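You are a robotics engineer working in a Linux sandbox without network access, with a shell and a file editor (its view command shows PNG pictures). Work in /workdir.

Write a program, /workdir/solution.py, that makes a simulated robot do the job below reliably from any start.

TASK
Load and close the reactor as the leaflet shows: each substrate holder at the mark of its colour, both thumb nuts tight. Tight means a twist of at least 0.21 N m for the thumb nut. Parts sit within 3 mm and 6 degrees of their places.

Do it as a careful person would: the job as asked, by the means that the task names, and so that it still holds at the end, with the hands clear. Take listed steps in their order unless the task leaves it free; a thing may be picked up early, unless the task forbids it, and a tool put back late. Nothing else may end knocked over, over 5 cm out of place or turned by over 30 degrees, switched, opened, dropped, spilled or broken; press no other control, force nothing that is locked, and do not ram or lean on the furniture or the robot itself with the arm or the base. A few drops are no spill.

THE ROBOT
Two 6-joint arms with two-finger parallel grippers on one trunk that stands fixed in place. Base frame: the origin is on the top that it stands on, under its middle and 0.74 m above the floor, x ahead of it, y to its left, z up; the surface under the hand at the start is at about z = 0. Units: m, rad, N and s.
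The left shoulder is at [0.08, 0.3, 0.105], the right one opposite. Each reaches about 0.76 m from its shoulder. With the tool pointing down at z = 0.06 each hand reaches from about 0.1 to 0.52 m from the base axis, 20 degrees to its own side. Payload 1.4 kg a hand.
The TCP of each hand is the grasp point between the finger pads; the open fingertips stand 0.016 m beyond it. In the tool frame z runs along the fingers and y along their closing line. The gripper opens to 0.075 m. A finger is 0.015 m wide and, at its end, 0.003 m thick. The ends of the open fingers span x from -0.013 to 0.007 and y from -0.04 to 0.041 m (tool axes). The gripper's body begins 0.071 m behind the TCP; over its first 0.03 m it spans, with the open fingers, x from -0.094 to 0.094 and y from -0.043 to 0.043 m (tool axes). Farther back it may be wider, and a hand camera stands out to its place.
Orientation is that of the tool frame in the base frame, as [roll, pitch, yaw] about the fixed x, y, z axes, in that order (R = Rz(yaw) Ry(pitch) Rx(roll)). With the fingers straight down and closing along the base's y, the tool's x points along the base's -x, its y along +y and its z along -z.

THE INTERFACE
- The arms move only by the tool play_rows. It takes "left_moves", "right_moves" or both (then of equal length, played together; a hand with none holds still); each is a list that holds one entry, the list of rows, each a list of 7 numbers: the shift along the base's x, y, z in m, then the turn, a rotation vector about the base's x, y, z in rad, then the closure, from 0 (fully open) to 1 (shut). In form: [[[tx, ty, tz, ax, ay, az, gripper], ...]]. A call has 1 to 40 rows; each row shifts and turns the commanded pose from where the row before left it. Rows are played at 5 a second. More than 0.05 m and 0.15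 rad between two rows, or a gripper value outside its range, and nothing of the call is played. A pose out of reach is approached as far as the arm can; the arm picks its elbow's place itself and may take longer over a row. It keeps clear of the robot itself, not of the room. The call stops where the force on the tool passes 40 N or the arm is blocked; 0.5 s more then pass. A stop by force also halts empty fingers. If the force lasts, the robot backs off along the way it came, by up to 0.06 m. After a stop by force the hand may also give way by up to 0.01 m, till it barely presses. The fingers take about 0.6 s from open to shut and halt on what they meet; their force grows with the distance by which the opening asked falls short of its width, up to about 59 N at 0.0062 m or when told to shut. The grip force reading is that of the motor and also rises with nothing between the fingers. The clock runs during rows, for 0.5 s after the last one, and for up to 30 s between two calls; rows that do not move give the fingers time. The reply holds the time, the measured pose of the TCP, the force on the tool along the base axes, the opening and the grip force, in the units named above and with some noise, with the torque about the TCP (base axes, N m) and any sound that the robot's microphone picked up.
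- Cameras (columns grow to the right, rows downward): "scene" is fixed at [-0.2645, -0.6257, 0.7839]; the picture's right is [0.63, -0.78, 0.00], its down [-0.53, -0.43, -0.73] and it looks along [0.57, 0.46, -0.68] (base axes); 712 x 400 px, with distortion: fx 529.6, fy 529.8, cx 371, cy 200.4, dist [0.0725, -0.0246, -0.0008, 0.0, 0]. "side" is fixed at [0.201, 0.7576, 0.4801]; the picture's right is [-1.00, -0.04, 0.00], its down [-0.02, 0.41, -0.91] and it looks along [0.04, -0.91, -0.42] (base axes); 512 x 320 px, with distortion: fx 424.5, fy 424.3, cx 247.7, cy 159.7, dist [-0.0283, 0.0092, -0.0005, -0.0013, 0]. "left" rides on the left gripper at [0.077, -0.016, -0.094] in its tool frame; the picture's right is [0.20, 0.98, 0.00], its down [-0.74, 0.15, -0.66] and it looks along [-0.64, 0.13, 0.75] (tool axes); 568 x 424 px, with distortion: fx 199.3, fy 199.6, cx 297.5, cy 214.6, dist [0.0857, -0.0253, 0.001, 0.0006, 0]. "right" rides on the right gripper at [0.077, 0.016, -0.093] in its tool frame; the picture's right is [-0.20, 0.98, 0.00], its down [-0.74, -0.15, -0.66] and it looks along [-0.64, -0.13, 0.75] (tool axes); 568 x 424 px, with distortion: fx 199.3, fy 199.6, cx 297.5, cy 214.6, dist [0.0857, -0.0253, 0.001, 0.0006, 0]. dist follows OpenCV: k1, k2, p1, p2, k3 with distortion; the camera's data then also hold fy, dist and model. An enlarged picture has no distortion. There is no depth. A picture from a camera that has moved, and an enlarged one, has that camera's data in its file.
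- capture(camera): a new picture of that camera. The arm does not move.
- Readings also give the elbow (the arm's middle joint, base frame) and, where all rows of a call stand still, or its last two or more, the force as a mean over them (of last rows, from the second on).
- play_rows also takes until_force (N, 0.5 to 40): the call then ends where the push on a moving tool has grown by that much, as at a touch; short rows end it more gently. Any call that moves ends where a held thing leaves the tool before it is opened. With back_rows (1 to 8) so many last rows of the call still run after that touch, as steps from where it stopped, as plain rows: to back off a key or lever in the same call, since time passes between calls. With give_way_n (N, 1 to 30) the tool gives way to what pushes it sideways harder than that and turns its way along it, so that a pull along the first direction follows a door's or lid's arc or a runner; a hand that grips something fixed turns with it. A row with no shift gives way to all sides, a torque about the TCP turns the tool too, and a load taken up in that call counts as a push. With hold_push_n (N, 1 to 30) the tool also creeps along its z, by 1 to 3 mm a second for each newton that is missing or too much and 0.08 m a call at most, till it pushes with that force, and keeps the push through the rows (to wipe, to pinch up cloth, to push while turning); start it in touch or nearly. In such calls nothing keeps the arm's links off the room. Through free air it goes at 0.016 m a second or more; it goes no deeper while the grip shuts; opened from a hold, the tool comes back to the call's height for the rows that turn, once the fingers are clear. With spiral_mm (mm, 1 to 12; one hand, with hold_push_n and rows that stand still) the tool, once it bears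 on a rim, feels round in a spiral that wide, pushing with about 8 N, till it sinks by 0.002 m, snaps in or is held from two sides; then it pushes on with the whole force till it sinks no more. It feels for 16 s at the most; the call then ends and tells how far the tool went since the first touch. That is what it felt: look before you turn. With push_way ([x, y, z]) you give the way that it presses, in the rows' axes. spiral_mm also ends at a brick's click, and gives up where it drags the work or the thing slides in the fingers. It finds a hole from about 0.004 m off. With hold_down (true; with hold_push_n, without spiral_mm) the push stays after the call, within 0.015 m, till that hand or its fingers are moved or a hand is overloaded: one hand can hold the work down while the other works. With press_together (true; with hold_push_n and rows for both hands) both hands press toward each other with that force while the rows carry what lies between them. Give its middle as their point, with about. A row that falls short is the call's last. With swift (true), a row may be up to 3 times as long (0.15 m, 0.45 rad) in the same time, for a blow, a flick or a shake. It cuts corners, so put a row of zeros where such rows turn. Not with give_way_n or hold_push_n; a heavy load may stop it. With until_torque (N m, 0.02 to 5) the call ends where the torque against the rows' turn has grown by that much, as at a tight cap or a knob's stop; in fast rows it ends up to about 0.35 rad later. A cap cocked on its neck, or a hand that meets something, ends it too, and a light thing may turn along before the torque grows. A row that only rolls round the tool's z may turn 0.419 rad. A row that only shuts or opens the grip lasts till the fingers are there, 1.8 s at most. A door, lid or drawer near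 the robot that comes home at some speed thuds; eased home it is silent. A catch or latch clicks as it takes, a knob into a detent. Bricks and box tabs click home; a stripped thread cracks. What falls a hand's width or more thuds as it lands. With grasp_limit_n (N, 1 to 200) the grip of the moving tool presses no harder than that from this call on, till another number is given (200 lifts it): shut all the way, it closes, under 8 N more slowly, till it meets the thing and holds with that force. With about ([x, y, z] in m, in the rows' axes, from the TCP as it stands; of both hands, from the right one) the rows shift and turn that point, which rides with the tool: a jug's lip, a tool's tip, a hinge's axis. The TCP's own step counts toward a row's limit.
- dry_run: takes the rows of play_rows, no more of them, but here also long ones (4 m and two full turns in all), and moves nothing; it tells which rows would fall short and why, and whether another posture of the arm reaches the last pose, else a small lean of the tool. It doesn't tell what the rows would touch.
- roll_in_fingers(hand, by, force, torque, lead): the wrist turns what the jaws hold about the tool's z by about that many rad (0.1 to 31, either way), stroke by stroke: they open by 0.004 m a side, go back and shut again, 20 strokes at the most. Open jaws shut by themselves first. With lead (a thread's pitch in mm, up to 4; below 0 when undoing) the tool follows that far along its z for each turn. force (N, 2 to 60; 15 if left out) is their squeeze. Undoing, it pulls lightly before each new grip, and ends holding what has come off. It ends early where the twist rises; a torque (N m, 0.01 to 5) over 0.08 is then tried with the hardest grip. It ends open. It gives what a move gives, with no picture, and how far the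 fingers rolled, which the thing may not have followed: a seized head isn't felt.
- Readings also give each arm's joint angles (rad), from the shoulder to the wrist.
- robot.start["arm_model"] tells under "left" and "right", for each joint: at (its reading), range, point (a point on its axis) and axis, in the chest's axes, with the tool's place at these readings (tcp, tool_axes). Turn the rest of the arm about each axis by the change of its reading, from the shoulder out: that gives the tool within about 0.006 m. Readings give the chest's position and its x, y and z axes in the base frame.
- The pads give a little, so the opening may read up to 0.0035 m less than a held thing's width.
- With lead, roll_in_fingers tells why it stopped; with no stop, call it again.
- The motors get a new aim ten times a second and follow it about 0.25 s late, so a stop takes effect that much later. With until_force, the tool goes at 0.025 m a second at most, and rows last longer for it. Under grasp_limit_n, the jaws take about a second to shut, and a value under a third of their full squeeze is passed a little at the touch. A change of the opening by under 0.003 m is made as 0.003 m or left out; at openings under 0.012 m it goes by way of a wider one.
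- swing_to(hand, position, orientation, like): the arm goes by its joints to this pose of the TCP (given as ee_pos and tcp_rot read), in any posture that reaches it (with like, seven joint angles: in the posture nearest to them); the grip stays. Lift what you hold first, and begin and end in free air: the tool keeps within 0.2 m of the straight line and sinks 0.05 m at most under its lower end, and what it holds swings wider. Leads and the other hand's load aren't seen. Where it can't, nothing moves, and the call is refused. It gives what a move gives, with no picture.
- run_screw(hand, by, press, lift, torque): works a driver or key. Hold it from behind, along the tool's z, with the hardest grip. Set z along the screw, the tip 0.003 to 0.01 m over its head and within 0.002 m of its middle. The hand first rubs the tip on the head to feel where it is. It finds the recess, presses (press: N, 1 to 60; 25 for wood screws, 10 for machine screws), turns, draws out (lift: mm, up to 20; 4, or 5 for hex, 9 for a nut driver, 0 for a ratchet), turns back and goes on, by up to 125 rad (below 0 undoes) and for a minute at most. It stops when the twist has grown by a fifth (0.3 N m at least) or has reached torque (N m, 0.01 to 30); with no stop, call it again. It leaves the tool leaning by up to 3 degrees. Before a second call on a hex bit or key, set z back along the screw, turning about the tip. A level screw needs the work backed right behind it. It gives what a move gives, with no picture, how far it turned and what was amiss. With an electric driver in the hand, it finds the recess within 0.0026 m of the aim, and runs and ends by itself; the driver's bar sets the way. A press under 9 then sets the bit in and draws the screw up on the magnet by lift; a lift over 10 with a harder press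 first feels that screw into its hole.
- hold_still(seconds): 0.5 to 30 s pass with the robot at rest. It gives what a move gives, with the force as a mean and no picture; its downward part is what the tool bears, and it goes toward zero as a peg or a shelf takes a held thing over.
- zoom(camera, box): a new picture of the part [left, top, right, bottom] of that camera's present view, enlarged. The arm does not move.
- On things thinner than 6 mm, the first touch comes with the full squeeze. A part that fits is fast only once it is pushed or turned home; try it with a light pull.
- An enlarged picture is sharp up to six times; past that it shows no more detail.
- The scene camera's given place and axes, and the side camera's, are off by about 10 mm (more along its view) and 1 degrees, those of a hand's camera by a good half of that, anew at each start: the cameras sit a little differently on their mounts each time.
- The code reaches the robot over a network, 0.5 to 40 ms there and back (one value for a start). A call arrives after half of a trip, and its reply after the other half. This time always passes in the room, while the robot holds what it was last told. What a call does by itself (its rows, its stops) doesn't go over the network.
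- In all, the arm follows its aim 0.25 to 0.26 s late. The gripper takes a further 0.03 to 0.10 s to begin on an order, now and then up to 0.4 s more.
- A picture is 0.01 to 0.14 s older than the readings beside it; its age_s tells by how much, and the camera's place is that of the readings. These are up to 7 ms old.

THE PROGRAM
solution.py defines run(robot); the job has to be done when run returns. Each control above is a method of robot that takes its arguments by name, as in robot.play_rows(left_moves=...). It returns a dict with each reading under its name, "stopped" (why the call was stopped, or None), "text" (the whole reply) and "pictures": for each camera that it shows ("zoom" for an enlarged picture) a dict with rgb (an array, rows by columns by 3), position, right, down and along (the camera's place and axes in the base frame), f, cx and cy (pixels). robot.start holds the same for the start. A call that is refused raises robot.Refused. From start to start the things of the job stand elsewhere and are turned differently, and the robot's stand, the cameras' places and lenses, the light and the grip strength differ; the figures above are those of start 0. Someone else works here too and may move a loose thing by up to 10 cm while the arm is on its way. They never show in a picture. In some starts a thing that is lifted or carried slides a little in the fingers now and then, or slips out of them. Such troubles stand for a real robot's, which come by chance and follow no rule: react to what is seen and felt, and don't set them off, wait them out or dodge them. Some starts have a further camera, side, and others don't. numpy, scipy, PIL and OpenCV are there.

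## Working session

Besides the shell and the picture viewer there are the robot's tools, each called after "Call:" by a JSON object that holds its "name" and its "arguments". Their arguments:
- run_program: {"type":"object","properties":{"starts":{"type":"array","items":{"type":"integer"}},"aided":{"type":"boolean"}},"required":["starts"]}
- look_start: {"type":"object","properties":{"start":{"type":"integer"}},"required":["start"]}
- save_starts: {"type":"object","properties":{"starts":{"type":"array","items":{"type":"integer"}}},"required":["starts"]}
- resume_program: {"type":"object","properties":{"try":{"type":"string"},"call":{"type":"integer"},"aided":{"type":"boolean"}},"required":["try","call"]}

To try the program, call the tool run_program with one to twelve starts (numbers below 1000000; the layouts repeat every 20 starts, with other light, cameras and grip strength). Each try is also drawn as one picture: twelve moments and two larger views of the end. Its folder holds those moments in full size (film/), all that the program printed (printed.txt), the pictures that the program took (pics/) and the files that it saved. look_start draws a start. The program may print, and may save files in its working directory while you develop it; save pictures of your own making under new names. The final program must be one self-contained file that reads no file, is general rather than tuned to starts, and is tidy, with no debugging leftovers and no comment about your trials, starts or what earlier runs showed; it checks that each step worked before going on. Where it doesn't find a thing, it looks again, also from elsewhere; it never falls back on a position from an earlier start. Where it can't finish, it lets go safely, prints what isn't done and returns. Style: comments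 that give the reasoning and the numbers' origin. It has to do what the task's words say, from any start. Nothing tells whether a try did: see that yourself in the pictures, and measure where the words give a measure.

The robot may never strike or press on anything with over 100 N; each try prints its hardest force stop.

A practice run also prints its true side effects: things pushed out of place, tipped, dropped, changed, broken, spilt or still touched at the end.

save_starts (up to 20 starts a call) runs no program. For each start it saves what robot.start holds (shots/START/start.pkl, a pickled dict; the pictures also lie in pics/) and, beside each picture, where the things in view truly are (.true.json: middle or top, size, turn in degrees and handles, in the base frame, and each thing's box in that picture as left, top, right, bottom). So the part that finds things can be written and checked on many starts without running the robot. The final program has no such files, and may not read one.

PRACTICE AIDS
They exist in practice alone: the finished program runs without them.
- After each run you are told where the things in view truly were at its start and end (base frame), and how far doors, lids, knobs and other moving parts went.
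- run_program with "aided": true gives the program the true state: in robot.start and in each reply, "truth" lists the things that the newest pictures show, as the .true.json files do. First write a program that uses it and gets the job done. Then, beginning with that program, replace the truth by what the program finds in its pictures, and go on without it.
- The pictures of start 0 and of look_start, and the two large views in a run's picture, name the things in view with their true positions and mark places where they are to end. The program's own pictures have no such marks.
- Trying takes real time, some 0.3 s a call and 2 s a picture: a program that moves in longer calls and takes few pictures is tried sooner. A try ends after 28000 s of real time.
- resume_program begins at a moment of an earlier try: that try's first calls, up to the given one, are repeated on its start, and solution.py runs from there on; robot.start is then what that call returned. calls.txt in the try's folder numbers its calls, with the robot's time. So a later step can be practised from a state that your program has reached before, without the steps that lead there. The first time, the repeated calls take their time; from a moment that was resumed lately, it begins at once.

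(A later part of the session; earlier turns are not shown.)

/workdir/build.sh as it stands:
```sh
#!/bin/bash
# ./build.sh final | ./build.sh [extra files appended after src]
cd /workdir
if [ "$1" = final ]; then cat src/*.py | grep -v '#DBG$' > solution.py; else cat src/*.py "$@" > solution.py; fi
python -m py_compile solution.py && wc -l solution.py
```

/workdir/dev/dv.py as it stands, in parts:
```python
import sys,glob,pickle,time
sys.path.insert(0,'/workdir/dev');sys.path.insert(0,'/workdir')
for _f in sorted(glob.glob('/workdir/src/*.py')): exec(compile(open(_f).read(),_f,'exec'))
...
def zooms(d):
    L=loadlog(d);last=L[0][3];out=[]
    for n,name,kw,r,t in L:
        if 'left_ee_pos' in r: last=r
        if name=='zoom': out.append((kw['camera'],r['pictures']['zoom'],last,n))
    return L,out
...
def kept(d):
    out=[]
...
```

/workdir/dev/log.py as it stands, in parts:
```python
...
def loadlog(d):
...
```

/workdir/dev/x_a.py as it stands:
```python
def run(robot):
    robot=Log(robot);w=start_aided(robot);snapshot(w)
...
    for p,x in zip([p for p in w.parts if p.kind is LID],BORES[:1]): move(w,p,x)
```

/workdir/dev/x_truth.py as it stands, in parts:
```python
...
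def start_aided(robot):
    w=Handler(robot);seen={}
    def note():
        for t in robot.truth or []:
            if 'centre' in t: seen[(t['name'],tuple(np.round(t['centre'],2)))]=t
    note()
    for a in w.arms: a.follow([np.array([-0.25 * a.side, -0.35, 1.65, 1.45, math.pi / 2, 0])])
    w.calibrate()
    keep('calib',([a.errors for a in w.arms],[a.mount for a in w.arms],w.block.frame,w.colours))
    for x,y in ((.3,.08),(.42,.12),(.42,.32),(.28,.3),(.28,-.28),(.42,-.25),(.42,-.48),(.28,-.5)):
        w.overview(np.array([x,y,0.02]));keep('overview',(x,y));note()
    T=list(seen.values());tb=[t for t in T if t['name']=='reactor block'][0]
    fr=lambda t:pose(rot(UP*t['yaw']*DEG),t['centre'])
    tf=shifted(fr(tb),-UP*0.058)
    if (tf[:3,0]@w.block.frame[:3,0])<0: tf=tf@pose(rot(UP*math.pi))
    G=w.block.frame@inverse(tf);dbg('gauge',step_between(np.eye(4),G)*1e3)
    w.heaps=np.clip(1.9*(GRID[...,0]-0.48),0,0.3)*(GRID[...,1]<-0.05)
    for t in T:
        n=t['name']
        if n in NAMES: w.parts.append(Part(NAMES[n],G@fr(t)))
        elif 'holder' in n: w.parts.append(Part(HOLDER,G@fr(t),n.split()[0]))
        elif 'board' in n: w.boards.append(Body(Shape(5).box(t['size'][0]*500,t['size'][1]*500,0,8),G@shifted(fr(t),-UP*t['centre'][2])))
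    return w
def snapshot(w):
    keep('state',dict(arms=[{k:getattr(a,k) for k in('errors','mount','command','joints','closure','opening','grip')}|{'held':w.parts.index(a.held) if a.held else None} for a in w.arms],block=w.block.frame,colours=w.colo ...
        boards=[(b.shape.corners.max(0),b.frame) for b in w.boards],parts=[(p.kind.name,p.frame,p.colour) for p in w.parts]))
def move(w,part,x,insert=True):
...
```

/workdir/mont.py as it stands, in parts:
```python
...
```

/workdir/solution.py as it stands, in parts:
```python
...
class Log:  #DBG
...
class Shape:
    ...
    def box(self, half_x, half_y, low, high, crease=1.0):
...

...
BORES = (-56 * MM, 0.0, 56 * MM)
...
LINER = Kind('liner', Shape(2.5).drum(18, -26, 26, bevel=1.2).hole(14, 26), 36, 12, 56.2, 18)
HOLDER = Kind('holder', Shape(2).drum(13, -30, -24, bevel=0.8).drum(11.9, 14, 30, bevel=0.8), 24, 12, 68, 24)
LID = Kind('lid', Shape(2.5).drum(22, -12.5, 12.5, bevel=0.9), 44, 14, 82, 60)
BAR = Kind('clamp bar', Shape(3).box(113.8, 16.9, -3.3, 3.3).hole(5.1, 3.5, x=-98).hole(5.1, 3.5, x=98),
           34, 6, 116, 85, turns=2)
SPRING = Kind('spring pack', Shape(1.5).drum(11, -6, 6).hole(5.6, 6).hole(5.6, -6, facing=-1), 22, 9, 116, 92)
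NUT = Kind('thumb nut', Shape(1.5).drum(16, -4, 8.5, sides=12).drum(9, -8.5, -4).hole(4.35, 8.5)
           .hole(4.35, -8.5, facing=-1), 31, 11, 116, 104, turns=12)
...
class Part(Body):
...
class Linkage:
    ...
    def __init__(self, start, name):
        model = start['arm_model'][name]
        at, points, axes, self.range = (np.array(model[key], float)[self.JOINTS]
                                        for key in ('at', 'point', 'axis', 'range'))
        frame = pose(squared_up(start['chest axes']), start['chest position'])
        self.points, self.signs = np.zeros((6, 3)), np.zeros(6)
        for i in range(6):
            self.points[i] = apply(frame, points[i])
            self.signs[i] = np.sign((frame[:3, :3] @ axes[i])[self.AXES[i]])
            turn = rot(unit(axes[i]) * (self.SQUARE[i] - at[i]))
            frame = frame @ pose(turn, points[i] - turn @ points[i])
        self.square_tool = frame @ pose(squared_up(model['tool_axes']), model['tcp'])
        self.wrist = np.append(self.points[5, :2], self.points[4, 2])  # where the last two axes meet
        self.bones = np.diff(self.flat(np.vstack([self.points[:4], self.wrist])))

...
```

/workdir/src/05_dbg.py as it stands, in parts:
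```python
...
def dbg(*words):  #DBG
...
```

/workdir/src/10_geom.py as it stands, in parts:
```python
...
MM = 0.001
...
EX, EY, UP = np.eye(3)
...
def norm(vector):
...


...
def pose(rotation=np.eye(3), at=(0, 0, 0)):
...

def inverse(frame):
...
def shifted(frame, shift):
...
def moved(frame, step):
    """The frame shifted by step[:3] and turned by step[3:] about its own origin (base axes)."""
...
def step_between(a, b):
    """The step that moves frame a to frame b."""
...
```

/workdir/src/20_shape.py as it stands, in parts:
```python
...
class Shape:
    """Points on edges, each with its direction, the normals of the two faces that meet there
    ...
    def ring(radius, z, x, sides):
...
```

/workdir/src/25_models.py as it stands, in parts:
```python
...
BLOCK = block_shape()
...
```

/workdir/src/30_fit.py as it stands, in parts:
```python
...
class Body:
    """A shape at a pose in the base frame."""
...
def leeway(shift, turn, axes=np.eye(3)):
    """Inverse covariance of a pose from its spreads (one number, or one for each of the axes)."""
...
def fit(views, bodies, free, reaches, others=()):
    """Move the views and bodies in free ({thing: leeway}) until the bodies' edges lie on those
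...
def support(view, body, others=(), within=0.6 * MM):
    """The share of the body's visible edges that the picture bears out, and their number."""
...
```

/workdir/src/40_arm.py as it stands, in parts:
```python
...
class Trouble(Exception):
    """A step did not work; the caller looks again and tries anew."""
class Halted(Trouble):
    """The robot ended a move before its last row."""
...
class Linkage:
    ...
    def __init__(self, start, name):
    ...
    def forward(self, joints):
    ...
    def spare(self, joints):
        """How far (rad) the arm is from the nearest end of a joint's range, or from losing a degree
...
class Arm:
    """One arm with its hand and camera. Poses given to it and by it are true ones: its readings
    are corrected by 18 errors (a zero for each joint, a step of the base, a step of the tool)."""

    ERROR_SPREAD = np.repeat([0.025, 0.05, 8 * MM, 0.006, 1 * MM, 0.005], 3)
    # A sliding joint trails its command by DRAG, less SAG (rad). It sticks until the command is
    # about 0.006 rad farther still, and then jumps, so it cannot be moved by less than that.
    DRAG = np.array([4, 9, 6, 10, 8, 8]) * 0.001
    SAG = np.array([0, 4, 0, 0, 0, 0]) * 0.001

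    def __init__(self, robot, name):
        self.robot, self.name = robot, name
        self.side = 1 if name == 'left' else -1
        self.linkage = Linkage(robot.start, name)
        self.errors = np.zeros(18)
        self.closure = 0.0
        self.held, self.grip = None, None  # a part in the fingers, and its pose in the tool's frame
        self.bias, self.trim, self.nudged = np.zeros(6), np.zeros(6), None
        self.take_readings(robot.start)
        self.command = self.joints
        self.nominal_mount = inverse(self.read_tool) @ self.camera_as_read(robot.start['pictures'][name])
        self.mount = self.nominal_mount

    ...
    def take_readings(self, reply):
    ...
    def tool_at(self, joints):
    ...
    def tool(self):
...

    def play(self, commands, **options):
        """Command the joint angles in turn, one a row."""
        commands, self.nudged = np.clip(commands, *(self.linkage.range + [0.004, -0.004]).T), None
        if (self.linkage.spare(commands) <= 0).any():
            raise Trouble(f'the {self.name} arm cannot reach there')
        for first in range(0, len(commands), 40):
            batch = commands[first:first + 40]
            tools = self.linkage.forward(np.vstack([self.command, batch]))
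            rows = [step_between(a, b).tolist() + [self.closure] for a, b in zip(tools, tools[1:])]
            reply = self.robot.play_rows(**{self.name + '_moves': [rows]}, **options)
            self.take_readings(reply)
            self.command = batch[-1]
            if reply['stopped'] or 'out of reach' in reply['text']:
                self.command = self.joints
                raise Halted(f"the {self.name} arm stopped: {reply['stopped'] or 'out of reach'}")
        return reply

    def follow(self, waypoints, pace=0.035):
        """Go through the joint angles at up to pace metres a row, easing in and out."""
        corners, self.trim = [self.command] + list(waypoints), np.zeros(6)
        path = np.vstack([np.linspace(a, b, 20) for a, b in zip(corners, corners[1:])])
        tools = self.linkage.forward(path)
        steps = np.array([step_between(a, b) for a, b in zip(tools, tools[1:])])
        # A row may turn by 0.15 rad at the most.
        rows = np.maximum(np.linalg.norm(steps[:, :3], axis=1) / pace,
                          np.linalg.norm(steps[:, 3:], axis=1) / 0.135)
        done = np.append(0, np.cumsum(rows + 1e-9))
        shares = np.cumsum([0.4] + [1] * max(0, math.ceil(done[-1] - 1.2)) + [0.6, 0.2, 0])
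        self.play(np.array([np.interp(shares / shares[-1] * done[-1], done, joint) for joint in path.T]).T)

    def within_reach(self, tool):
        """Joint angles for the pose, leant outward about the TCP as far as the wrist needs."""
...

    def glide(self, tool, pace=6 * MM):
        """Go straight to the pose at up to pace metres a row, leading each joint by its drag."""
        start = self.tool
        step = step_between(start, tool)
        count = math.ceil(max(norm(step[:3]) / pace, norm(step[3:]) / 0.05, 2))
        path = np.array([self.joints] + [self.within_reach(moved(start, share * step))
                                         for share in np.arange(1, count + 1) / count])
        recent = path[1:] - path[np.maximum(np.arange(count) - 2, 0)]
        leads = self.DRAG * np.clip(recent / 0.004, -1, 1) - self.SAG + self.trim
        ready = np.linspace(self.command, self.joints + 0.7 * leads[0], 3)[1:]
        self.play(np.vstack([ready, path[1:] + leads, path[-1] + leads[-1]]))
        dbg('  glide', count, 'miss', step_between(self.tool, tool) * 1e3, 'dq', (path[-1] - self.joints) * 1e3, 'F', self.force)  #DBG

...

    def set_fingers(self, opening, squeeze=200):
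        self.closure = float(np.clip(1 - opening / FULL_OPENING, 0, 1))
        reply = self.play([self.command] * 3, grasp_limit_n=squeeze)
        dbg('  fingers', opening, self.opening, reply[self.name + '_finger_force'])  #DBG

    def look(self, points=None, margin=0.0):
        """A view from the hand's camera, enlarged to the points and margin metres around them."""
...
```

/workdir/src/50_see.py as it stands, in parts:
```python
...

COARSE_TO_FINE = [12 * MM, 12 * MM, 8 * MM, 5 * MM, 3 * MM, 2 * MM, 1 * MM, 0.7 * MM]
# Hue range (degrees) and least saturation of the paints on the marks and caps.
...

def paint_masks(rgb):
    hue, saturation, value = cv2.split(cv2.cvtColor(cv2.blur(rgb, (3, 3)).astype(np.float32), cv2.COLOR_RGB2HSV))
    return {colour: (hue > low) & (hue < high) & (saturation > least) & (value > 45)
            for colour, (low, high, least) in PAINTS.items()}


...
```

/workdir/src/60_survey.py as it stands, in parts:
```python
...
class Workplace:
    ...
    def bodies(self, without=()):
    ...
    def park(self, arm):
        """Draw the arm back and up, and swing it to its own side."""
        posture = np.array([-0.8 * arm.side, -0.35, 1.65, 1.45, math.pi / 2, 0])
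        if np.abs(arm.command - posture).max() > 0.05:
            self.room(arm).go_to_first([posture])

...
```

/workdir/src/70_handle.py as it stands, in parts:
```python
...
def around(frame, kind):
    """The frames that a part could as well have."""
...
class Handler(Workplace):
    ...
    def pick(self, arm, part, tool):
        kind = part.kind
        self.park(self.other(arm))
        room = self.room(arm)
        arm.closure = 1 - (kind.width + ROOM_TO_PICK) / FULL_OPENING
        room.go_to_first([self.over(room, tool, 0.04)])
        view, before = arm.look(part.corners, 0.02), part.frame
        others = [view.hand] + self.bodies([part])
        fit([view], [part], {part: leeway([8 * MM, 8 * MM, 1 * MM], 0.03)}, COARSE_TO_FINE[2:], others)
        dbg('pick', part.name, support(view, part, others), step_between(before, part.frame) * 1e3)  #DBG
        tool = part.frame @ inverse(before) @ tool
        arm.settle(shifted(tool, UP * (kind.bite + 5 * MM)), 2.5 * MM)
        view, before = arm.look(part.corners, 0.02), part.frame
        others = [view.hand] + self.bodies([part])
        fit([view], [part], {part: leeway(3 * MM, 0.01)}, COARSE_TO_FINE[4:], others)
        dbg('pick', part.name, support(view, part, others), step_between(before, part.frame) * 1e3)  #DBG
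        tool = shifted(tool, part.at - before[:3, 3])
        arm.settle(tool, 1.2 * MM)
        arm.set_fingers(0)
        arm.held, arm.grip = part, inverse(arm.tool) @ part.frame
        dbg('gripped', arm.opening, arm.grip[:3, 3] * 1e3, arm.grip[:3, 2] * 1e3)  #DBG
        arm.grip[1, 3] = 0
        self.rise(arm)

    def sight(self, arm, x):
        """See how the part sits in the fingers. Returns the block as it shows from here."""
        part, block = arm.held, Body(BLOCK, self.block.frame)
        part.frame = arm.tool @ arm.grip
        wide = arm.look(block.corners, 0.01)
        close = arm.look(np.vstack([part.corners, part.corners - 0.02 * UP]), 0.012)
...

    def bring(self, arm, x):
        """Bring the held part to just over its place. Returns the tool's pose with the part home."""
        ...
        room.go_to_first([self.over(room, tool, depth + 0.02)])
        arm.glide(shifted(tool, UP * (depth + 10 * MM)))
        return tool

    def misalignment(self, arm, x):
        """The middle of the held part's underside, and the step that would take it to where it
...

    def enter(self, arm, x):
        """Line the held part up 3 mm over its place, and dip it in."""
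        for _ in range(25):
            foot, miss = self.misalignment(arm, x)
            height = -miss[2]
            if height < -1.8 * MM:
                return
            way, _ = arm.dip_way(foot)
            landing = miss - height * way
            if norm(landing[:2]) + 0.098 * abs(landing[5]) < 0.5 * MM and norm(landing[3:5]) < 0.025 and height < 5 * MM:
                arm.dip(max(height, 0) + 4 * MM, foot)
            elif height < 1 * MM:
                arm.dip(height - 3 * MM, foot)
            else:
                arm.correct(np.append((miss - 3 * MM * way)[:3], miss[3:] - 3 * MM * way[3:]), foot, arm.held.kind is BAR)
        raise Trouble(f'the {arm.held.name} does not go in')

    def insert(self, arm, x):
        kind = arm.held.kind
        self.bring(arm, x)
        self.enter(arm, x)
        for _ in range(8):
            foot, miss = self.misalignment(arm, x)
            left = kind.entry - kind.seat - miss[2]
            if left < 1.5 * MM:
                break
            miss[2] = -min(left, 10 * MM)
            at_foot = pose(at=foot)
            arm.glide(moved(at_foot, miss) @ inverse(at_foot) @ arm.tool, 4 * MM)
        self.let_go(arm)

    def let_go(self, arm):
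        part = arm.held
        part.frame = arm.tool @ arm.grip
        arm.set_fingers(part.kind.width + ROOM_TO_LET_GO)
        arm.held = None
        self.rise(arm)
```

Call:
{"name": "run_program", "arguments": {"starts": [12], "aided": true}}

```text
start 12: the program crashed; ended at 221 s after 142 calls; force stops 0; side effects: reactor liner1 is still touched; picture: runs/010_start12/film.png
truly, at the start (base frame, m): reactor block middle [0.318, -0.089, 0.058], turned -107.0 degrees; white liner middle [0.383, 0.269, 0.034], turned -88.0 degrees; blue substrate holder middle [0.252, 0.201, 0.038], turned -44.0 degrees; liner lid middle [0.308, 0.266, 0.021], turned -88.0 degrees; white liner middle [0.419, 0.206, 0.034], turned 178.0 degrees; orange substrate holder middle [0.206, 0.141, 0.038], turned -107.0 degrees; liner lid middle [0.311, 0.193, 0.021], turned -88.0 degrees; white liner middle [0.389, 0.123, 0.034], turned -88.0 degrees; green substrate holder middle [0.22, 0.281, 0.038], turned -147.0 degrees; liner lid middle [0.297, 0.12, 0.021], turned 2.0 degrees; clamp bar middle [0.367, -0.429, 0.024], turned -89.0 degrees; disc spring pack middle [0.268, -0.269, 0.006], turned 128.0 degrees; disc spring pack middle [0.244, -0.378, 0.014], turned 9.0 degrees; thumb nut middle [0.321, -0.423, 0.017], turned 6.0 degrees; thumb nut middle [0.191, -0.429, 0.009], turned -66.0 degrees; reactor leaflet middle [0.573, -0.301, 0.133], turned -89.0 degrees
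truly, at the end (base frame, m): reactor block middle [0.318, -0.089, 0.058], turned -107.0 degrees; white liner middle [0.34, -0.04, 0.082], turned -123.0 degrees; blue substrate holder middle [0.252, 0.201, 0.038], turned -44.0 degrees; liner lid middle [0.308, 0.266, 0.021], turned -88.0 degrees; white liner middle [0.33, -0.093, 0.241], turned 155.0 degrees; orange substrate holder middle [0.206, 0.141, 0.038], turned -107.0 degrees; liner lid middle [0.311, 0.193, 0.021], turned -88.0 degrees; white liner middle [0.389, 0.123, 0.034], turned -88.0 degrees; green substrate holder middle [0.22, 0.281, 0.038], turned -147.0 degrees; liner lid middle [0.297, 0.12, 0.021], turned 2.0 degrees; clamp bar middle [0.367, -0.429, 0.024], turned -89.0 degrees; disc spring pack middle [0.268, -0.269, 0.006], turned 128.0 degrees; disc spring pack middle [0.244, -0.378, 0.014], turned 9.0 degrees; thumb nut middle [0.321, -0.423, 0.017], turned 6.0 degrees; thumb nut middle [0.191, -0.429, 0.009], turned -66.0 degrees; reactor leaflet middle [0.573, -0.301, 0.133], turned -89.0 degrees
Traceback (most recent call last):
  File "solution.py", line 1309, in run
    for p,x in zip([p for p in w.parts if p.kind is LINER],BORES[:2]): move(w,p,x)
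                                                                       ~~~~^^^^^^^
  File "solution.py", line 1305, in move
    if insert: w.insert(a,x)
               ~~~~~~~~^^^^^
  File "solution.py", line 1252, in insert
    self.bring(arm, x)
    ~~~~~~~~~~^^^^^^^^
  File "solution.py", line 1216, in bring
    room.go_to_first([self.over(room, tool, depth + 0.02)])
    ~~~~~~~~~~~~~~~~^^^^^^^^^^^^^^^^^^^^^^^^^^^^^^^^^^^^^^^
  File "solution.py", line 869, in go_to_first
    return self.arm.follow(waypoints)
           ~~~~~~~~~~~~~~~^^^^^^^^^^^
  File "solution.py", line 695, in follow
    self.play(np.array([np.interp(shares / shares[-1] * done[-1], done, joint) for joint in path.T]).T)
    ~~~~~~~~~^^^^^^^^^^^^^^^^^^^^^^^^^^^^^^^^^^^^^^^^^^^^^^^^^^^^^^^^^^^^^^^^^^^^^^^^^^^^^^^^^^^^^^^^^^
  File "solution.py", line 681, in play
    raise Halted(f"the {self.name} arm stopped: {reply['stopped'] or 'out of reach'}")
<run_path>.Halted: the left arm stopped: out of reach
```

```bash
cd /workdir; sed -n '/gauge/,$p' runs/010_start12/dbg.txt | tr -s ' ' | cut -c1-200 | head -48; tail -1 runs/010_start12/dbg.txt
```

```text
[75 134s] gauge [-4.73 -6.34 0. 0. 0. 18.16]
[75 134s] plan left liner 0.4226 (4.999999999999992, array([-0.08, 0.18, 1.9 , 1.02, 1.47, 1.48]))
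[75 134s] plan right liner 6.76 (49.999999999999986, array([ 1.02, 0.99, 0.8 , 0.48, 1.38, -0.12]))
[78 141s] pick liner (0.9757813680850739, 151) [ 1.38 1.79 0.61 6.22 5.11 -1.16]
[79 144s] glide 7 miss [-0.4 -0.16 -2.64 -2.79 12.42 -0.37] dq [-0.32 11.73 -2.66 3.63 -1.6 -0.82] F [-1.3 0.5 0.5]
[80 146s] nudge [ 0. 9.24 0. 0.89 -0.78 0. ] left [-1.91 10.32 -7.73 8.19 -1.12 -6.93]
[81 146s] pick liner (0.9278651444580067, 152) [-0.39 0.17 0.05 1.51 1.39 0.01]
[82 148s] glide 3 miss [-0.15 -0.7 -1.59 -1.35 15.5 2.94] dq [ 2.34 13.55 -9.6 11.14 0.12 5.15] F [-0.9 0.5 2.1]
[83 150s] nudge [ 0. 6.36 0. -0.16 -4.38 0. ] left [ 0.4 9.37 -4.3 2.69 9.85 -0.65]
[84 152s] nudge [ 0. 16.19 -13.53 13.93 14.38 4.38] left [-3.36 1.61 -5.76 -0.39 -6.3 -3.84]
[85 154s] nudge [ 0. -3.33 0. -7.02 -5.44 0. ] left [ 3.55 0.31 -7.19 1.55 4.12 0.68]
[86 156s] nudge [ 0. -4.35 0. -6.1 -2.53 0. ] left [ 0.15 -2.32 -0.41 -3.17 -6.22 -2.09]
[87 158s] fingers 0 0.0349 55.7
[87 158s] gripped 0.0349 [-0.44 -1.31 28.61] [ 86.88 -2.97 -996.21]
[88 160s] glide 4 miss [ 2.42 0.53 5.78 2.12 -15.93 1.28] dq [ -0.82 -9.18 -12.94 6.01 0.57 0.64] F [ 0.6 0.5 -1.6]
[90 167s] glide 8 miss [ 0.35 -0.39 -1.49 3.67 1.81 -5.2 ] dq [ 0.61 7.83 -6.9 3.34 1.36 -4.7 ] F [-1.1 1.2 0.3]
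[92 167s] sight (0.8799022638739037, 133) [-2.15 -0.01 28.65] [ 89.84 -0.78 -995.96] block (0.9636219871527839, 370) [-3.34 1.57 -1.18 2.63 3.99 -2.09]
[92 167s] miss [ -4.99 -0.19 -11.81 5.64 9.62 0. ] [([0.338, -0.035, 0.094], 1)]
[93 170s] nudge [ 7.27 -15.59 60.01 -41.71 0. 7.37] left [-2.13 5.16 -9.71 6.39 -3.8 -5.63]
[95 170s] sight (0.9189850954424548, 133) [-2.16 -0. 28.67] [ 89.58 -0.48 -995.98] block (0.9309360819149073, 365) [-3.68 1.5 -0.58 3. 2.34 -1.12]
[95 170s] miss [-0.27 -1.02 -1.87 0.71 8.84 0.02] [([0.333, -0.034, 0.085], 1)]
[96 172s] nudge [ 0. -2.12 0. -2.67 -4.35 0. ] left [ 0.64 3.77 -10.02 -4.8 3.27 -0.12]
[98 172s] sight (0.9325755269118327, 133) [-2.16 0. 28.7 ] [ 88.43 -0.13 -996.08] block (0.958797650746046, 358) [-3.4 2.23 -1.26 4.23 6.39 -0.21]
[98 172s] miss [ 3.35 -1.06 -2.68 4.35 2.56 -0.02] [([0.33, -0.034, 0.085], 0)]
[99 174s] nudge [ -3.06 12.83 -21.35 6.21 0. -3.11] left [ 1.95 -0.95 -4.85 0.34 -3.31 4.41]
[101 174s] sight (0.9144237201985076, 133) [-2.18 -0.01 28.7 ] [ 89.04 -0.36 -996.03] block (0.3864476319344903, 363) [ 0.72 3.6 -14.25 -1.9 1.29 -0.47]
[101 174s] miss [ 4.1 -0.07 -14.24 -5.23 -1.23 0.01] [([0.334, -0.033, 0.084], 0)]
[102 177s] nudge [ -8.2 0. 50.03 -58.36 -3.04 -8.21] left [ 4.77 6.09 28.91 19.89 9.38 -4.04]
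[104 177s] sight (0.8775558180140549, 133) [-2.19 -0. 28.64] [ 92.44 -0.49 -995.72] block (0.7115836014307569, 300) [-3.8 -0.05 2.33 -1.95 -2.42 3.4 ]
[104 177s] miss [-15.91 6.06 3.57 42.88 35.94 0.03] [([0.348, -0.042, 0.083], 4)]
[106 177s] sight (0.8798399755030821, 133) [-2.19 -0.01 28.63] [ 92.29 -0.03 -995.73] block (0.7087924350549777, 300) [-3.84 0.08 1.97 -2.71 -0.96 1.37]
[106 177s] miss [-15.95 6.21 3.2 42.51 37.7 -0.06] [([0.348, -0.042, 0.083], 4)]
[107 179s] glide 5 miss [-11.37 4.88 -10.03 34.04 42.25 -11.13] dq [ 8.56 7.05 25.66 21.57 -4.44 -3.14] F [ 4.6 -1.8 6. ]
[109 179s] sight (0.8822464727611573, 133) [-2.22 0. 28.65] [ 93.11 -0.45 -995.66] block (0.4630757375574503, 305) [-3.75 0.51 1.43 -1.71 -1.48 13.53]
[109 179s] miss [-13.64 7.21 2.41 35.03 41.38 -0.02] [([0.346, -0.042, 0.083], 4)]
[110 181s] glide 4 miss [-10.59 5.35 -9.75 37.51 39.86 -13.3 ] dq [ 7.97 9.6 19.44 26.18 -0.42 -6.11] F [2.2 0.9 4.4]
[112 181s] sight (0.9023569984291183, 133) [-2.21 -0. 28.62] [ 93.52 -0.48 -995.62] block (0.39816086435169884, 318) [-1.89 0.56 -1.4 -0.11 -0.85 -2.53]
[112 181s] miss [-10.93 7.41 -0.2 37.92 41.92 0.03] [([0.346, -0.042, 0.083], 4)]
[113 184s] glide 4 miss [-8.65 5.41 -9.59 37.07 41.48 -4.85] dq [ 4.38 14.35 11.73 29.59 -1.58 -1.18] F [-0.8 1.7 2.7]
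[115 184s] sight (0.8715064827053026, 133) [-2.25 0.01 28.65] [ 93.86 -0.34 -995.59] block (0.43528613853939857, 319) [-1.87 0.89 -0.89 1.4 -3.84 0.28]
[115 184s] miss [-10.85 7.51 0.55 37.84 38.06 0.2 ] [([0.346, -0.043, 0.083], 4)]
[116 186s] glide 4 miss [ -8.6 5.68 -9.88 34.44 38.46 -10.4 ] dq [ 3.67 11.09 18.15 23.01 -1.79 -7.41] F [1.3 0.6 4.8]
[118 186s] sight (0.8932601441499244, 133) [-2.24 0. 28.64] [ 94.37 -0.52 -995.54] block (0.5039877824153111, 314) [-3.97 -0.02 2.46 -2.69 -5.7 10.07]
[118 186s] miss [-12.88 6.85 4.24 28.89 36.93 0.07] [([0.345, -0.043, 0.083], 4)]
[119 188s] glide 4 miss [ -9.29 5.84 -10.22 34.15 41.91 -5.78] dq [ 3.77 9.6 21.92 22.56 -4.39 -2.54] F [ 2.6 -2.2 4.5]
[121 188s] sight (0.8537141980820494, 133) [-2.27 0.02 28.64] [ 94.76 -0.62 -995.5 ] block (0.5391818233355343, 321) [-3.75 -0.01 1.96 -3.14 -3.72 9.77]
[121 188s] miss [-11.16 7.54 3.18 34.25 43.67 -0.01] [([0.343, -0.043, 0.082], 4)]
[122 190s] glide 4 miss [-7.76 4.94 -9.23 31.37 38.54 -4.45] dq [ 2.94 12.42 14.1 23.17 -4.01 -2.01] F [0.3 2.1 3.4]
[142 221s] REPLY play_rows None ['left hand out of reach, approached as far as the arm can: row 13 (row 13: the arm would meet the other arm; short by 0.006 m and 0.017 rad)']
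```

```bash
cd /workdir && sed -i 's/\[-0.8 \* arm.side,/[-0.7,/' src/60_survey.py && sed -i 's/\[-0.25 \* a.side,/[-0.25,/' dev/x_*.py && python - <<'E'
p='/workdir/src/40_arm.py';s=open(p).read()
a=s.index("    # A sliding joint trails");b=s.index("    def __init__(self, robot, name)")
s=s[:a]+'''    # A sliding joint trails its command by DRAG (rad), on top of a trim for the arm's sag that is
    # learnt as it moves. At rest it sticks harder, and so it starts with a jump of about 0.006 rad.
    DRAG = np.array([4, 9, 6, 10, 8, 8]) * 0.001

'''+s[b:]
s=s.replace("        self.side = 1 if name == 'left' else -1\n","")
s=s.replace("self.bias, self.trim, self.nudged = np.zeros(6), np.zeros(6), None","self.bias, self.trim = np.zeros(6), np.zeros(6)")
s=s.replace("corners, self.trim = [self.command] + list(waypoints), np.zeros(6)","corners = [self.command] + list(waypoints)")
a=s.index("    def play(self");b=s.index("    def follow(")
s=s[:a]+'''    def play(self, commands, in_touch=False, **options):
        """Command the joint angles in turn, one a row."""
        commands = np.clip(commands, *(self.linkage.range + [0.004, -0.004]).T)
        if (self.linkage.spare(commands) <= 0).any():
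            raise Trouble(f'the {self.name} arm cannot reach there')
        dragged = [self.joints]
        for command in commands - self.trim:
            dragged.append(np.clip(dragged[-1], command - self.DRAG, command + self.DRAG))
        for first in range(0, len(commands), 40):
            batch = commands[first:first + 40]
            tools = self.linkage.forward(np.vstack([self.command, batch]))
            rows = [step_between(a, b).tolist() + [self.closure] for a, b in zip(tools, tools[1:])]
            reply = self.robot.play_rows(**{self.name + '_moves': [rows]}, **options)
            self.take_readings(reply)
            self.command = batch[-1]
            if reply['stopped'] or 'out of reach' in reply['text']:
                self.command = self.joints
                raise Halted(f"the {self.name} arm stopped: {reply['stopped'] or 'out of reach'}")
        if not in_touch:
            slid = np.ptp(dragged, axis=0) > 0.003
            self.trim = np.clip(self.trim + 0.7 * slid * (dragged[-1] - self.joints), -0.04, 0.04)
        return reply

'''+s[b:]
a=s.index("    def glide(self");b=s.index("    def set_fingers")
s=s[:a]+'''    def steer(self, path, in_touch=False):
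        """Take the joints along the path, leading each by its drag. At the end the lead is taken
        off, since a joint on the verge of sliding is shaken loose by the next one that moves."""
        path = np.vstack([self.joints, path])
        moving = np.ptp(path, axis=0) > 0.0025
        leads = moving * self.DRAG * np.sign(np.diff(path, axis=0))
        ready = np.linspace(self.command - self.trim, path[0] + 0.8 * leads[0], 3)[1:]
        commands = np.vstack([ready, path[1:] + leads, path[-1] + leads[-1], path[-1] + 0.2 * leads[-1]])
        self.play(commands + self.trim, in_touch)
        dbg('  steer', len(path), 'left', (path[-1] - self.joints) * 1e3, step_between(self.tool, self.tool_at(path[-1]))[:3] * 1e3, 'trim', (self.trim * 1e3).round(), 'F', self.force)  #DBG

    def glide(self, tool, pace=6 * MM, in_touch=False):
        """Go straight to the pose at up to pace metres a row."""
        start = self.tool
        step = step_between(start, tool)
        count = math.ceil(max(norm(step[:3]) / pace, norm(step[3:]) / 0.05, 2))
        self.steer([self.within_reach(moved(start, share * step))
                    for share in np.arange(1, count + 1) / count], in_touch)

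    def settle(self, tool, tolerance, patience=4):
        """Go to the pose, and correct until the readings put the TCP that close."""
        for _ in range(patience):
            self.glide(tool)
            if norm(tool[:3, 3] - self.tool[:3, 3]) < tolerance:
                break

    def shift(self, point, step, **how):
        """Move so that a point that rides on the tool makes the step."""
        self.glide(moved(pose(at=point), step) @ pose(at=-point) @ self.tool, **how)

    def rates(self, point):
        return self.linkage.rates(self.joints + self.errors[:6], point)

    def nudge(self, point, shift):
        """Shift the point level by less than the joints' jumps. Only the light wrist joints move,
        and each backs off first, so that it is already sliding when it gets to its goal."""
        rates, change = self.rates(point), np.zeros(6)
        change[3:5] = np.linalg.solve(rates[:2, 3:5], shift[:2])
        goal = self.joints + change
        back = goal + (np.abs(change) > 0.001) * np.where(rates[2] > 0.02, 0.014, -0.014)  # never downward
        self.steer(np.vstack([(self.joints + back) / 2, np.linspace(back, goal, 4)]))

    def dip_way(self, point):
        """The point's step for each metre that the shoulder alone lowers it."""
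        rate = self.rates(point)[:, 1]
        return rate / -rate[2]

    def dip(self, point, depth):
        """Lower the point by the shoulder alone. That lies about as high as the work, so the way is
        nearly straight down, and friction holds all other joints where they are."""
        goal = self.joints - np.eye(6)[1] * depth / self.rates(point)[2, 1]
        self.steer(np.linspace(self.joints, goal, 4)[1:], in_touch=True)

'''+s[b:]
open(p,'w').write(s)

p='/workdir/src/50_see.py';s=open(p).read()
s=s.replace('''def paint_masks(rgb):''','''def refit(views, body, loose, reach, others, good=0.85, tries=7):
    """Fit the body where it is thought to be and, unless the views bear that out well, also from
    places around. Returns the support of the best pose, in which the body is left."""
    expected, best = body.frame, (-1.0, None)
    reaches = [step for step in COARSE_TO_FINE if step <= reach]
    for offset in np.vstack([np.zeros(3), Shape.ring(0.8 * reach, 0, 0, 6)])[:tries]:
        body.frame = shifted(expected, offset)
        fit(views, [body], {body: loose}, reaches, others)
        shares, counts = np.array([support(view, body, others) for view in views]).T
        step = step_between(expected, body.frame)
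        share = shares @ counts / max(counts.sum(), 20) * (step @ loose @ step < 30)
        best = max(best, (share, body.frame), key=lambda found: found[0])
        if best[0] > good:
            break
    share, body.frame = best
    return share


def paint_masks(rgb):''')
s=s.replace("1 * MM, 0.7 * MM]","1 * MM, 0.7 * MM, 0.4 * MM]")
open(p,'w').write(s)

p='/workdir/src/70_handle.py';s=open(p).read()
s=s.replace("arm.settle(tool, 1.2 * MM)","arm.settle(tool, 1.5 * MM)")
a=s.index("    def sight(");b=s.index("    def bring(")
s=s[:a]+'''    def sight(self, arm):
        """See how the part sits in the fingers, and where the block is as seen from here."""
        part, block = arm.held, self.block_from_here
        part.frame = arm.tool @ arm.grip
        wide = arm.look(block.corners, 0.01)
        close = arm.look(np.vstack([part.corners, part.corners - 0.02 * UP]), 0.012)
        part.frame = arm.tool @ arm.grip
        others = [close.hand] + self.bodies([self.block])
        loose = leeway([3 * MM, 1 * MM, 2 * MM], [0.02, 0.1, 0.02], arm.tool[:3, :3])
        held = refit([close], part, loose, 3 * MM, others, good=0.75)
        seen = refit([wide, close], block, leeway([4 * MM, 4 * MM, 2 * MM], [0.01, 0.01, 0.02]), 3 * MM, others + [part], good=0.8)
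        arm.grip = inverse(arm.tool) @ part.frame
        dbg('sight', held, arm.grip[:3, 3] * 1e3, (arm.grip[:2, 2] * 1e3).round(), 'block', seen, step_between(self.block.frame, block.frame) * 1e3)  #DBG
        return block

'''+s[b:]
s=s.replace('''        arm.glide(shifted(tool, UP * (depth + 10 * MM)))
''','''        arm.glide(shifted(tool, UP * (depth + 10 * MM)))
        self.block_from_here = Body(BLOCK, self.block.frame)
''')
a=s.index("    def enter(");b=s.index("    def let_go")
s=s[:a]+'''    def enter(self, arm, x):
        """Line the held part up 3 mm over its place, and dip it in."""
        for _ in range(25):
            foot, miss = self.misalignment(arm, x)
            height = -miss[2]
            if height < -1.8 * MM and norm(miss[:2]) < 2 * MM:
                return
            landing = miss - height * arm.dip_way(foot)
            if norm(landing[:2]) < 0.5 * MM and norm(landing[3:5]) < 0.03 and height < 5.5 * MM:
                dbg('DIP')  #DBG
                arm.dip(foot, max(height, 0) + 4 * MM)
            elif height < 0.8 * MM:
                dbg('LIFT')  #DBG
                arm.dip(foot, height - 3 * MM)
            elif height > 5.5 * MM or norm(landing[:2]) > 4 * MM or norm(landing[3:5]) > 0.03:
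                arm.shift(foot, miss - 3 * MM * arm.dip_way(foot))
            else:
                dbg('NUDGE')  #DBG
                arm.nudge(foot, landing)
        raise Trouble(f'the {arm.held.name} does not go in')

    def insert(self, arm, x):
        kind = arm.held.kind
        self.bring(arm, x)
        self.enter(arm, x)
        lefts = [1, 1]
        for _ in range(8):
            foot, miss = self.misalignment(arm, x)
            lefts.append(kind.entry - kind.seat - miss[2])
            if lefts[-1] < 1.5 * MM or lefts[-3] - lefts[-1] < 1.5 * MM:
                break
            miss[2] = -min(lefts[-1], 10 * MM)
            arm.shift(foot, miss, pace=4 * MM, in_touch=True)
        self.let_go(arm)

'''+s[b:]
open(p,'w').write(s)
E
./build.sh dev/x_truth.py dev/x_a.py
```

```text
1329 solution.py
```

Call:
{"name": "run_program", "arguments": {"starts": [12], "aided": true}}

```text
start 12: the program crashed; ended at 158 s after 86 calls; force stops 0; side effects: reactor liner0 is still touched; picture: runs/011_start12/film.png
truly, at the start (base frame, m): reactor block middle [0.318, -0.089, 0.058], turned -107.0 degrees; white liner middle [0.383, 0.269, 0.034], turned -88.0 degrees; blue substrate holder middle [0.252, 0.201, 0.038], turned -44.0 degrees; liner lid middle [0.308, 0.266, 0.021], turned -88.0 degrees; white liner middle [0.419, 0.206, 0.034], turned 178.0 degrees; orange substrate holder middle [0.206, 0.141, 0.038], turned -107.0 degrees; liner lid middle [0.311, 0.193, 0.021], turned -88.0 degrees; white liner middle [0.389, 0.123, 0.034], turned -88.0 degrees; green substrate holder middle [0.22, 0.281, 0.038], turned -147.0 degrees; liner lid middle [0.297, 0.12, 0.021], turned 2.0 degrees; clamp bar middle [0.367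, -0.429, 0.024], turned -89.0 degrees; disc spring pack middle [0.268, -0.269, 0.006], turned 128.0 degrees; disc spring pack middle [0.244, -0.378, 0.014], turned 9.0 degrees; thumb nut middle [0.321, -0.423, 0.017], turned 6.0 degrees; thumb nut middle [0.191, -0.429, 0.009], turned -66.0 degrees; reactor leaflet middle [0.573, -0.301, 0.133], turned -89.0 degrees
truly, at the end (base frame, m): reactor block middle [0.318, -0.089, 0.058], turned -107.0 degrees; white liner middle [0.338, -0.036, 0.089], turned -117.0 degrees; blue substrate holder middle [0.252, 0.201, 0.038], turned -44.0 degrees; liner lid middle [0.308, 0.266, 0.021], turned -88.0 degrees; white liner middle [0.419, 0.206, 0.034], turned 178.0 degrees; liner lid middle [0.311, 0.193, 0.021], turned -88.0 degrees; white liner middle [0.389, 0.123, 0.034], turned -88.0 degrees; green substrate holder middle [0.22, 0.281, 0.038], turned -147.0 degrees; liner lid middle [0.297, 0.12, 0.021], turned 2.0 degrees; clamp bar middle [0.367, -0.429, 0.024], turned -89.0 degrees; disc spring pack middle [0.268, -0.269, 0.006], turned 128.0 degrees; disc spring pack middle [0.244, -0.378, 0.014], turned 9.0 degrees; thumb nut middle [0.321, -0.423, 0.017], turned 6.0 degrees; thumb nut middle [0.191, -0.429, 0.009], turned -66.0 degrees; clamp board middle [0.317, -0.429, 0.01], turned -89.0 degrees; liner board middle [0.311, 0.193, 0.004], turned -88.0 degrees
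Traceback (most recent call last):
  File "solution.py", line 1327, in run
    for p,x in zip([p for p in w.parts if p.kind is LINER],BORES[:2]): move(w,p,x)
                                                                       ~~~~^^^^^^^
  File "solution.py", line 1323, in move
    if insert: w.insert(a,x)
               ~~~~~~~~^^^^^
  File "solution.py", line 1271, in insert
    self.enter(arm, x)
    ~~~~~~~~~~^^^^^^^^
  File "solution.py", line 1250, in enter
    foot, miss = self.misalignment(arm, x)
                 ~~~~~~~~~~~~~~~~~^^^^^^^^
  File "solution.py", line 1237, in misalignment
    part, block = arm.held, self.sight(arm, x)
                            ~~~~~~~~~~^^^^^^^^
TypeError: Handler.sight() takes 2 positional arguments but 3 were given
```

```bash
cd /workdir && sed -i 's/self.sight(arm, x)/self.sight(arm)/' src/70_handle.py && python - <<'E'
p='/workdir/dev/x_truth.py';s=open(p).read()
s=s.replace("'opening','grip')}","'opening','grip','bias','trim')}")
s+='''
def restore(robot):
    import base64,zlib
    st,S=pickle.loads(zlib.decompress(base64.b64decode(STATE)))
    for p in st['pictures'].values(): p['rgb']=np.zeros((424,568,3),np.uint8)
    robot.start=st;w=Handler(robot)
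    K={k.name:k for k in (LINER,HOLDER,LID,BAR,SPRING,NUT)}
    w.block=Body(BLOCK,S['block']);w.colours=S['colours'];w.heaps=S['heaps']
    w.boards=[Body(Shape(5).box(c[0]*1e3,c[1]*1e3,0,8),f) for c,f in S['boards']]
    w.parts=[Part(K[k],f,c) for k,f,c in S['parts']]
    for a,d in zip(w.arms,S['arms']):
        a.__dict__.update(d);a.held=None if d['held'] is None else w.parts[d['held']]
    return w
def run(robot):
    import traceback
    robot=Log(robot)
    try:
        if 'STATE' in globals(): w=restore(robot)
        else: w=start_aided(robot);snapshot(w)
        main(w)
    except Exception as e:
        dbg(traceback.format_exc());print('EXC',repr(e)[:200])
'''
open(p,'w').write(s)
E
cat > dev/resume.py <<'E'
import sys;sys.path.insert(0,'/workdir/dev')
from dv import *
import base64,zlib,re
d=sys.argv[1];S=[(n,x) for name,n,x in kept(d) if name=='state'];print('states at',[n for n,x in S])
n,x=S[int(sys.argv[2])];s=int(d.rstrip('/').split('start')[-1])
st=loadlog(d)[0][3]
if 'arm_model' not in st or 'left' not in st['pictures']:
    st=pickle.loads(zlib.decompress(base64.b64decode(re.search(r"STATE=b'(.*)'",open(d+'/solution.py').read())[1])))[0]
open('/workdir/dev/x_state.py','w').write('STATE='+repr(base64.b64encode(zlib.compress(pickle.dumps((st,x)))))+'\n');print('call',n)
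E
cat > dev/x_a.py <<'E'
def main(w):
    for p,x in zip([p for p in w.parts if p.kind is LINER],BORES[:2]): move(w,p,x)
    for c,x in zip(w.colours,BORES[:1]): move(w,[p for p in w.parts if p.colour==c][0],x)
    for p,x in zip([p for p in w.parts if p.kind is LID],BORES[:1]): move(w,p,x)
E
python dev/resume.py runs/011_start12 0; sed -n '74,78p' runs/011_start12/calls.txt | cut -c1-100; ./build.sh dev/x_state.py dev/x_truth.py dev/x_a.py; python -m pyflakes --version
```

```text
states at [75]
call 75
74 133.2 s play_rows
75 133.3 s zoom
76 138.1 s play_rows
77 140.9 s play_rows
78 140.9 s zoom
1351 solution.py
python3.13: No module named pyflakes
```

Call:
{"name": "resume_program", "arguments": {"try": "011_start12", "call": 75, "aided": true}}

```text
start 12: the program ran to its end; ended at 228 s after 89 calls; force stops 0; side effects: reactor liner0 is still touched; picture: runs/012_start12/film.png
truly, at the start (base frame, m): reactor block middle [0.318, -0.089, 0.058], turned -107.0 degrees; white liner middle [0.383, 0.269, 0.034], turned -88.0 degrees; blue substrate holder middle [0.252, 0.201, 0.038], turned -44.0 degrees; liner lid middle [0.308, 0.266, 0.021], turned -88.0 degrees; white liner middle [0.419, 0.206, 0.034], turned 178.0 degrees; orange substrate holder middle [0.206, 0.141, 0.038], turned -107.0 degrees; liner lid middle [0.311, 0.193, 0.021], turned -88.0 degrees; white liner middle [0.389, 0.123, 0.034], turned -88.0 degrees; green substrate holder middle [0.22, 0.281, 0.038], turned -147.0 degrees; liner lid middle [0.297, 0.12, 0.021], turned 2.0 degrees; clamp bar middle [0.367, -0.429, 0.024], turned -89.0 degrees; disc spring pack middle [0.268, -0.269, 0.006], turned 128.0 degrees; disc spring pack middle [0.244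, -0.378, 0.014], turned 9.0 degrees; thumb nut middle [0.321, -0.423, 0.017], turned 6.0 degrees; thumb nut middle [0.191, -0.429, 0.009], turned -66.0 degrees; reactor leaflet middle [0.573, -0.301, 0.133], turned -89.0 degrees
truly, at the end (base frame, m): reactor block middle [0.318, -0.089, 0.058], turned -107.0 degrees; white liner middle [0.333, -0.035, 0.08], turned 23.0 degrees; blue substrate holder middle [0.252, 0.201, 0.038], turned -44.0 degrees; liner lid middle [0.308, 0.266, 0.021], turned -88.0 degrees; white liner middle [0.419, 0.206, 0.034], turned 178.0 degrees; liner lid middle [0.311, 0.193, 0.021], turned -88.0 degrees; white liner middle [0.389, 0.123, 0.034], turned -88.0 degrees; green substrate holder middle [0.22, 0.281, 0.038], turned -147.0 degrees; liner lid middle [0.297, 0.12, 0.021], turned 2.0 degrees; clamp bar middle [0.367, -0.429, 0.024], turned -89.0 degrees; disc spring pack middle [0.268, -0.269, 0.006], turned 128.0 degrees; disc spring pack middle [0.244, -0.378, 0.014], turned 9.0 degrees; thumb nut middle [0.321, -0.423, 0.017], turned 6.0 degrees; thumb nut middle [0.191, -0.429, 0.009], turned -66.0 degrees; liner board middle [0.311, 0.193, 0.004], turned -88.0 degrees; clamp board middle [0.317, -0.429, 0.01], turned -89.0 degrees
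EXC Trouble('the liner does not go in')
```

```bash
cd /workdir; cat runs/012_start12/dbg.txt | tr -s ' ' | cut -c1-200 | sed -n '3,48p'
```

```text
[0 133s] plan right liner 6.746 (50.00000000000001, array([ 1.02, 1. , 0.8 , 0.49, 1.38, -0.12]))
[3 141s] pick liner (0.9933236748298292, 151) [ 1.46 -0.32 0.3 3.97 2.27 3.36]
[4 144s] steer 8 left [ -5.61 9.16 -13.72 7.06 -0.65 -5.91] [1.96 1.79 0.81] trim [ 1. 8. -9. 10. -2. -3.] F [-0.3 0.4 0.3]
[5 146s] steer 3 left [-4.25 0.09 -3.23 -3.88 -2.19 1.35] [2.04 1.13 0.89] trim [ -2. 8. -11. 7. -2. -2.] F [ 0.9 1.2 -0.5]
[6 147s] steer 3 left [-2.16 -0.87 -2.65 6.59 -2.29 0.54] [-0.64 0.23 1.05] trim [ -4. 8. -13. 11. -2. -2.] F [-0.1 -0.5 -0.2]
[7 147s] pick liner (0.928687231747145, 152) [-0.15 1.41 0.52 1.85 0.11 0.05]
[8 149s] steer 4 left [-5.5 3.56 -0.03 0.54 0.09 -1.47] [-0.17 1.71 -1. ] trim [ -7. 10. -13. 12. -2. -3.] F [-3.5 -0.3 -0.7]
[9 151s] steer 3 left [ 2.61 -6.95 2.95 -1.84 0.12 -2.44] [-0.34 -0.83 1.26] trim [ -6. 5. -13. 12. -2. -3.] F [-0.6 0.7 0.1]
[10 153s] steer 3 left [ 2.25 -5.89 1.8 -0.9 1.23 -1.92] [-0.25 -0.53 1.18] trim [ -6. 1. -13. 12. -2. -3.] F [1.4 0.5 0.5]
[11 154s] fingers 0 0.0349 55.8
[11 154s] gripped 0.0349 [-1.36 -0.66 29.29] [ 90.22 7.1 -995.9 ]
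[12 156s] steer 5 left [-2.59 -2.46 -9.39 -0. -1.06 -0.44] [2.68 0.86 3.06] trim [ -6. -1. -20. 12. -2. -3.] F [-0.7 0.3 -1.3]
[14 167s] steer 5 left [-1.07 -3.78 12.15 5.72 0.47 1.29] [-1.58 3.73 -1.66] trim [-3. 2. -7. 6. 9. 1.] F [ 2.4 -3. 1.4]
[16 167s] sight 0.9148 [-0.47 -0.17 27.86] [95. 0.] block 0.8628 [-1.74 1.17 1.19 3.17 6.6 -0.8 ]
[16 167s] miss [ -6.46 6.56 -11.45 17.42 14.74 -0.07] [([0.34, -0.042, 0.093], 1)]
[17 169s] steer 3 left [ 3.33 -25.84 29.29 -12.04 -4.03 -7. ] [-3.39 1.56 2.75] trim [ -1. -16. 14. -2. 6. -4.] F [ 0.6 0.7 -1.4]
[19 169s] sight 0.9382 [-0.52 -0.17 27.91] [95. 1.] block 0.8081 [-1.41 1.44 1.46 4.45 6.75 0.14]
[19 169s] miss [-3.47 1.86 -0.07 -0.11 3.36 0.02] [([0.337, -0.037, 0.082], 0)]
[19 169s] LIFT
[20 171s] steer 4 left [-1.28 -8.87 8.47 -8.67 -1.31 -0.38] [0.34 0.05 1.41] trim [ -1. -16. 14. -2. 6. -4.] F [-1.6 4.5 -2.4]
[22 171s] sight 0.9378 [-0.45 -0.17 27.74] [94. 0.] block 0.7989 [-1.61 1.44 1.2 4.6 6.51 -0.25]
[22 171s] miss [-3.3 1.43 -1.85 -0.78 3.72 0.02] [([0.337, -0.037, 0.084], 0)]
[22 171s] NUDGE
[23 174s] steer 6 left [ 2.84 2.29 0.64 -4.27 -5.34 -0.31] [-1.22 -1.96 -1.4 ] trim [ -1. -16. 14. -5. 2. -4.] F [-1.5 3.8 -2.2]
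[25 174s] sight 0.9262 [-0.4 -0.18 27.67] [94. -1.] block 0.7754 [-1.48 1.94 0.55 3.96 7.57 0.36]
[25 174s] miss [ -1.36 -1.55 -3.34 -11.01 -2.7 0.07] [([0.335, -0.034, 0.085], 1)]
[25 174s] NUDGE
[26 177s] steer 6 left [ 1.7 -0.26 -2.02 -1.85 -4.11 1.45] [-0.72 -1.48 0.38] trim [ -1. -16. 14. -7. -1. -4.] F [-2.6 3.8 -2.7]
[28 177s] sight 0.8744 [-0.24 -0.04 28.53] [76. -2.] block 0.76 [-1.03 2.05 0.99 5.52 7.42 -0.39]
[28 177s] miss [ -0.63 -0.75 -1.01 -11.45 8.68 0.13] [([0.334, -0.035, 0.084], 1)]
[28 177s] NUDGE
[29 180s] steer 6 left [-4.83 0.63 6.98 -0.26 -2.94 -0.16] [ 0.52 2.25 -2.17] trim [ -1. -16. 14. -7. -3. -4.] F [-0.3 0.4 -1.7]
[31 180s] sight 0.9082 [-0.66 -0.11 28.23] [94. 1.] block 0.784 [-1.95 1.19 0.87 2.87 7.09 -0.43]
[31 180s] miss [-0.65 1.23 -3.62 -2.25 -7.14 -0. ] [([0.335, -0.037, 0.086], 1)]
[31 180s] NUDGE
[32 182s] steer 6 left [ 0.07 -0.99 3.51 -5.35 1.37 -0.48] [ 0.45 -0.37 -0.4 ] trim [ -1. -16. 14. -10. -3. -4.] F [ 0. 1.7 -2.2]
[34 182s] sight 0.9484 [-0.52 -0.15 27.9 ] [95. -0.] block 0.7808 [-1.8 0.74 0.74 2.79 6.49 -1.08]
[34 182s] miss [ 0.22 -0.07 -4.21 -5.05 -10.82 0. ] [([0.334, -0.036, 0.086], 1)]
[34 182s] NUDGE
[35 185s] steer 6 left [ 0.73 1.63 -3.66 5.83 1.69 1.16] [-0.34 0.5 0.34] trim [ -1. -16. 14. -6. -3. -4.] F [ 0.2 -0.6 -0.2]
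[37 185s] sight 0.8746 [-0.01 -0.35 27.11] [105. -8.] block 0.7855 [-1.97 0.83 1.08 2.6 8.11 0.26]
[37 185s] miss [ -0.43 1.11 -4.76 10.75 -12.54 -0.12] [([0.334, -0.037, 0.086], 1)]
[37 185s] NUDGE
[38 188s] steer 6 left [-2.06 -2.9 1.68 -2.56 -0.14 -2.49] [0.83 0.24 0.75] trim [ -1. -16. 14. -8. -3. -4.] F [-1.4 2.1 -1.5]
[40 188s] sight 0.8406 [ 0.06 -0.38 26.96] [105. -8.] block 0.794 [-2.13 1.09 0.69 2.63 6.64 -0.74]
[40 188s] miss [ 0.48 0.3 -4.32 6.64 -16.79 -0.09] [([0.333, -0.036, 0.085], 1)]
```

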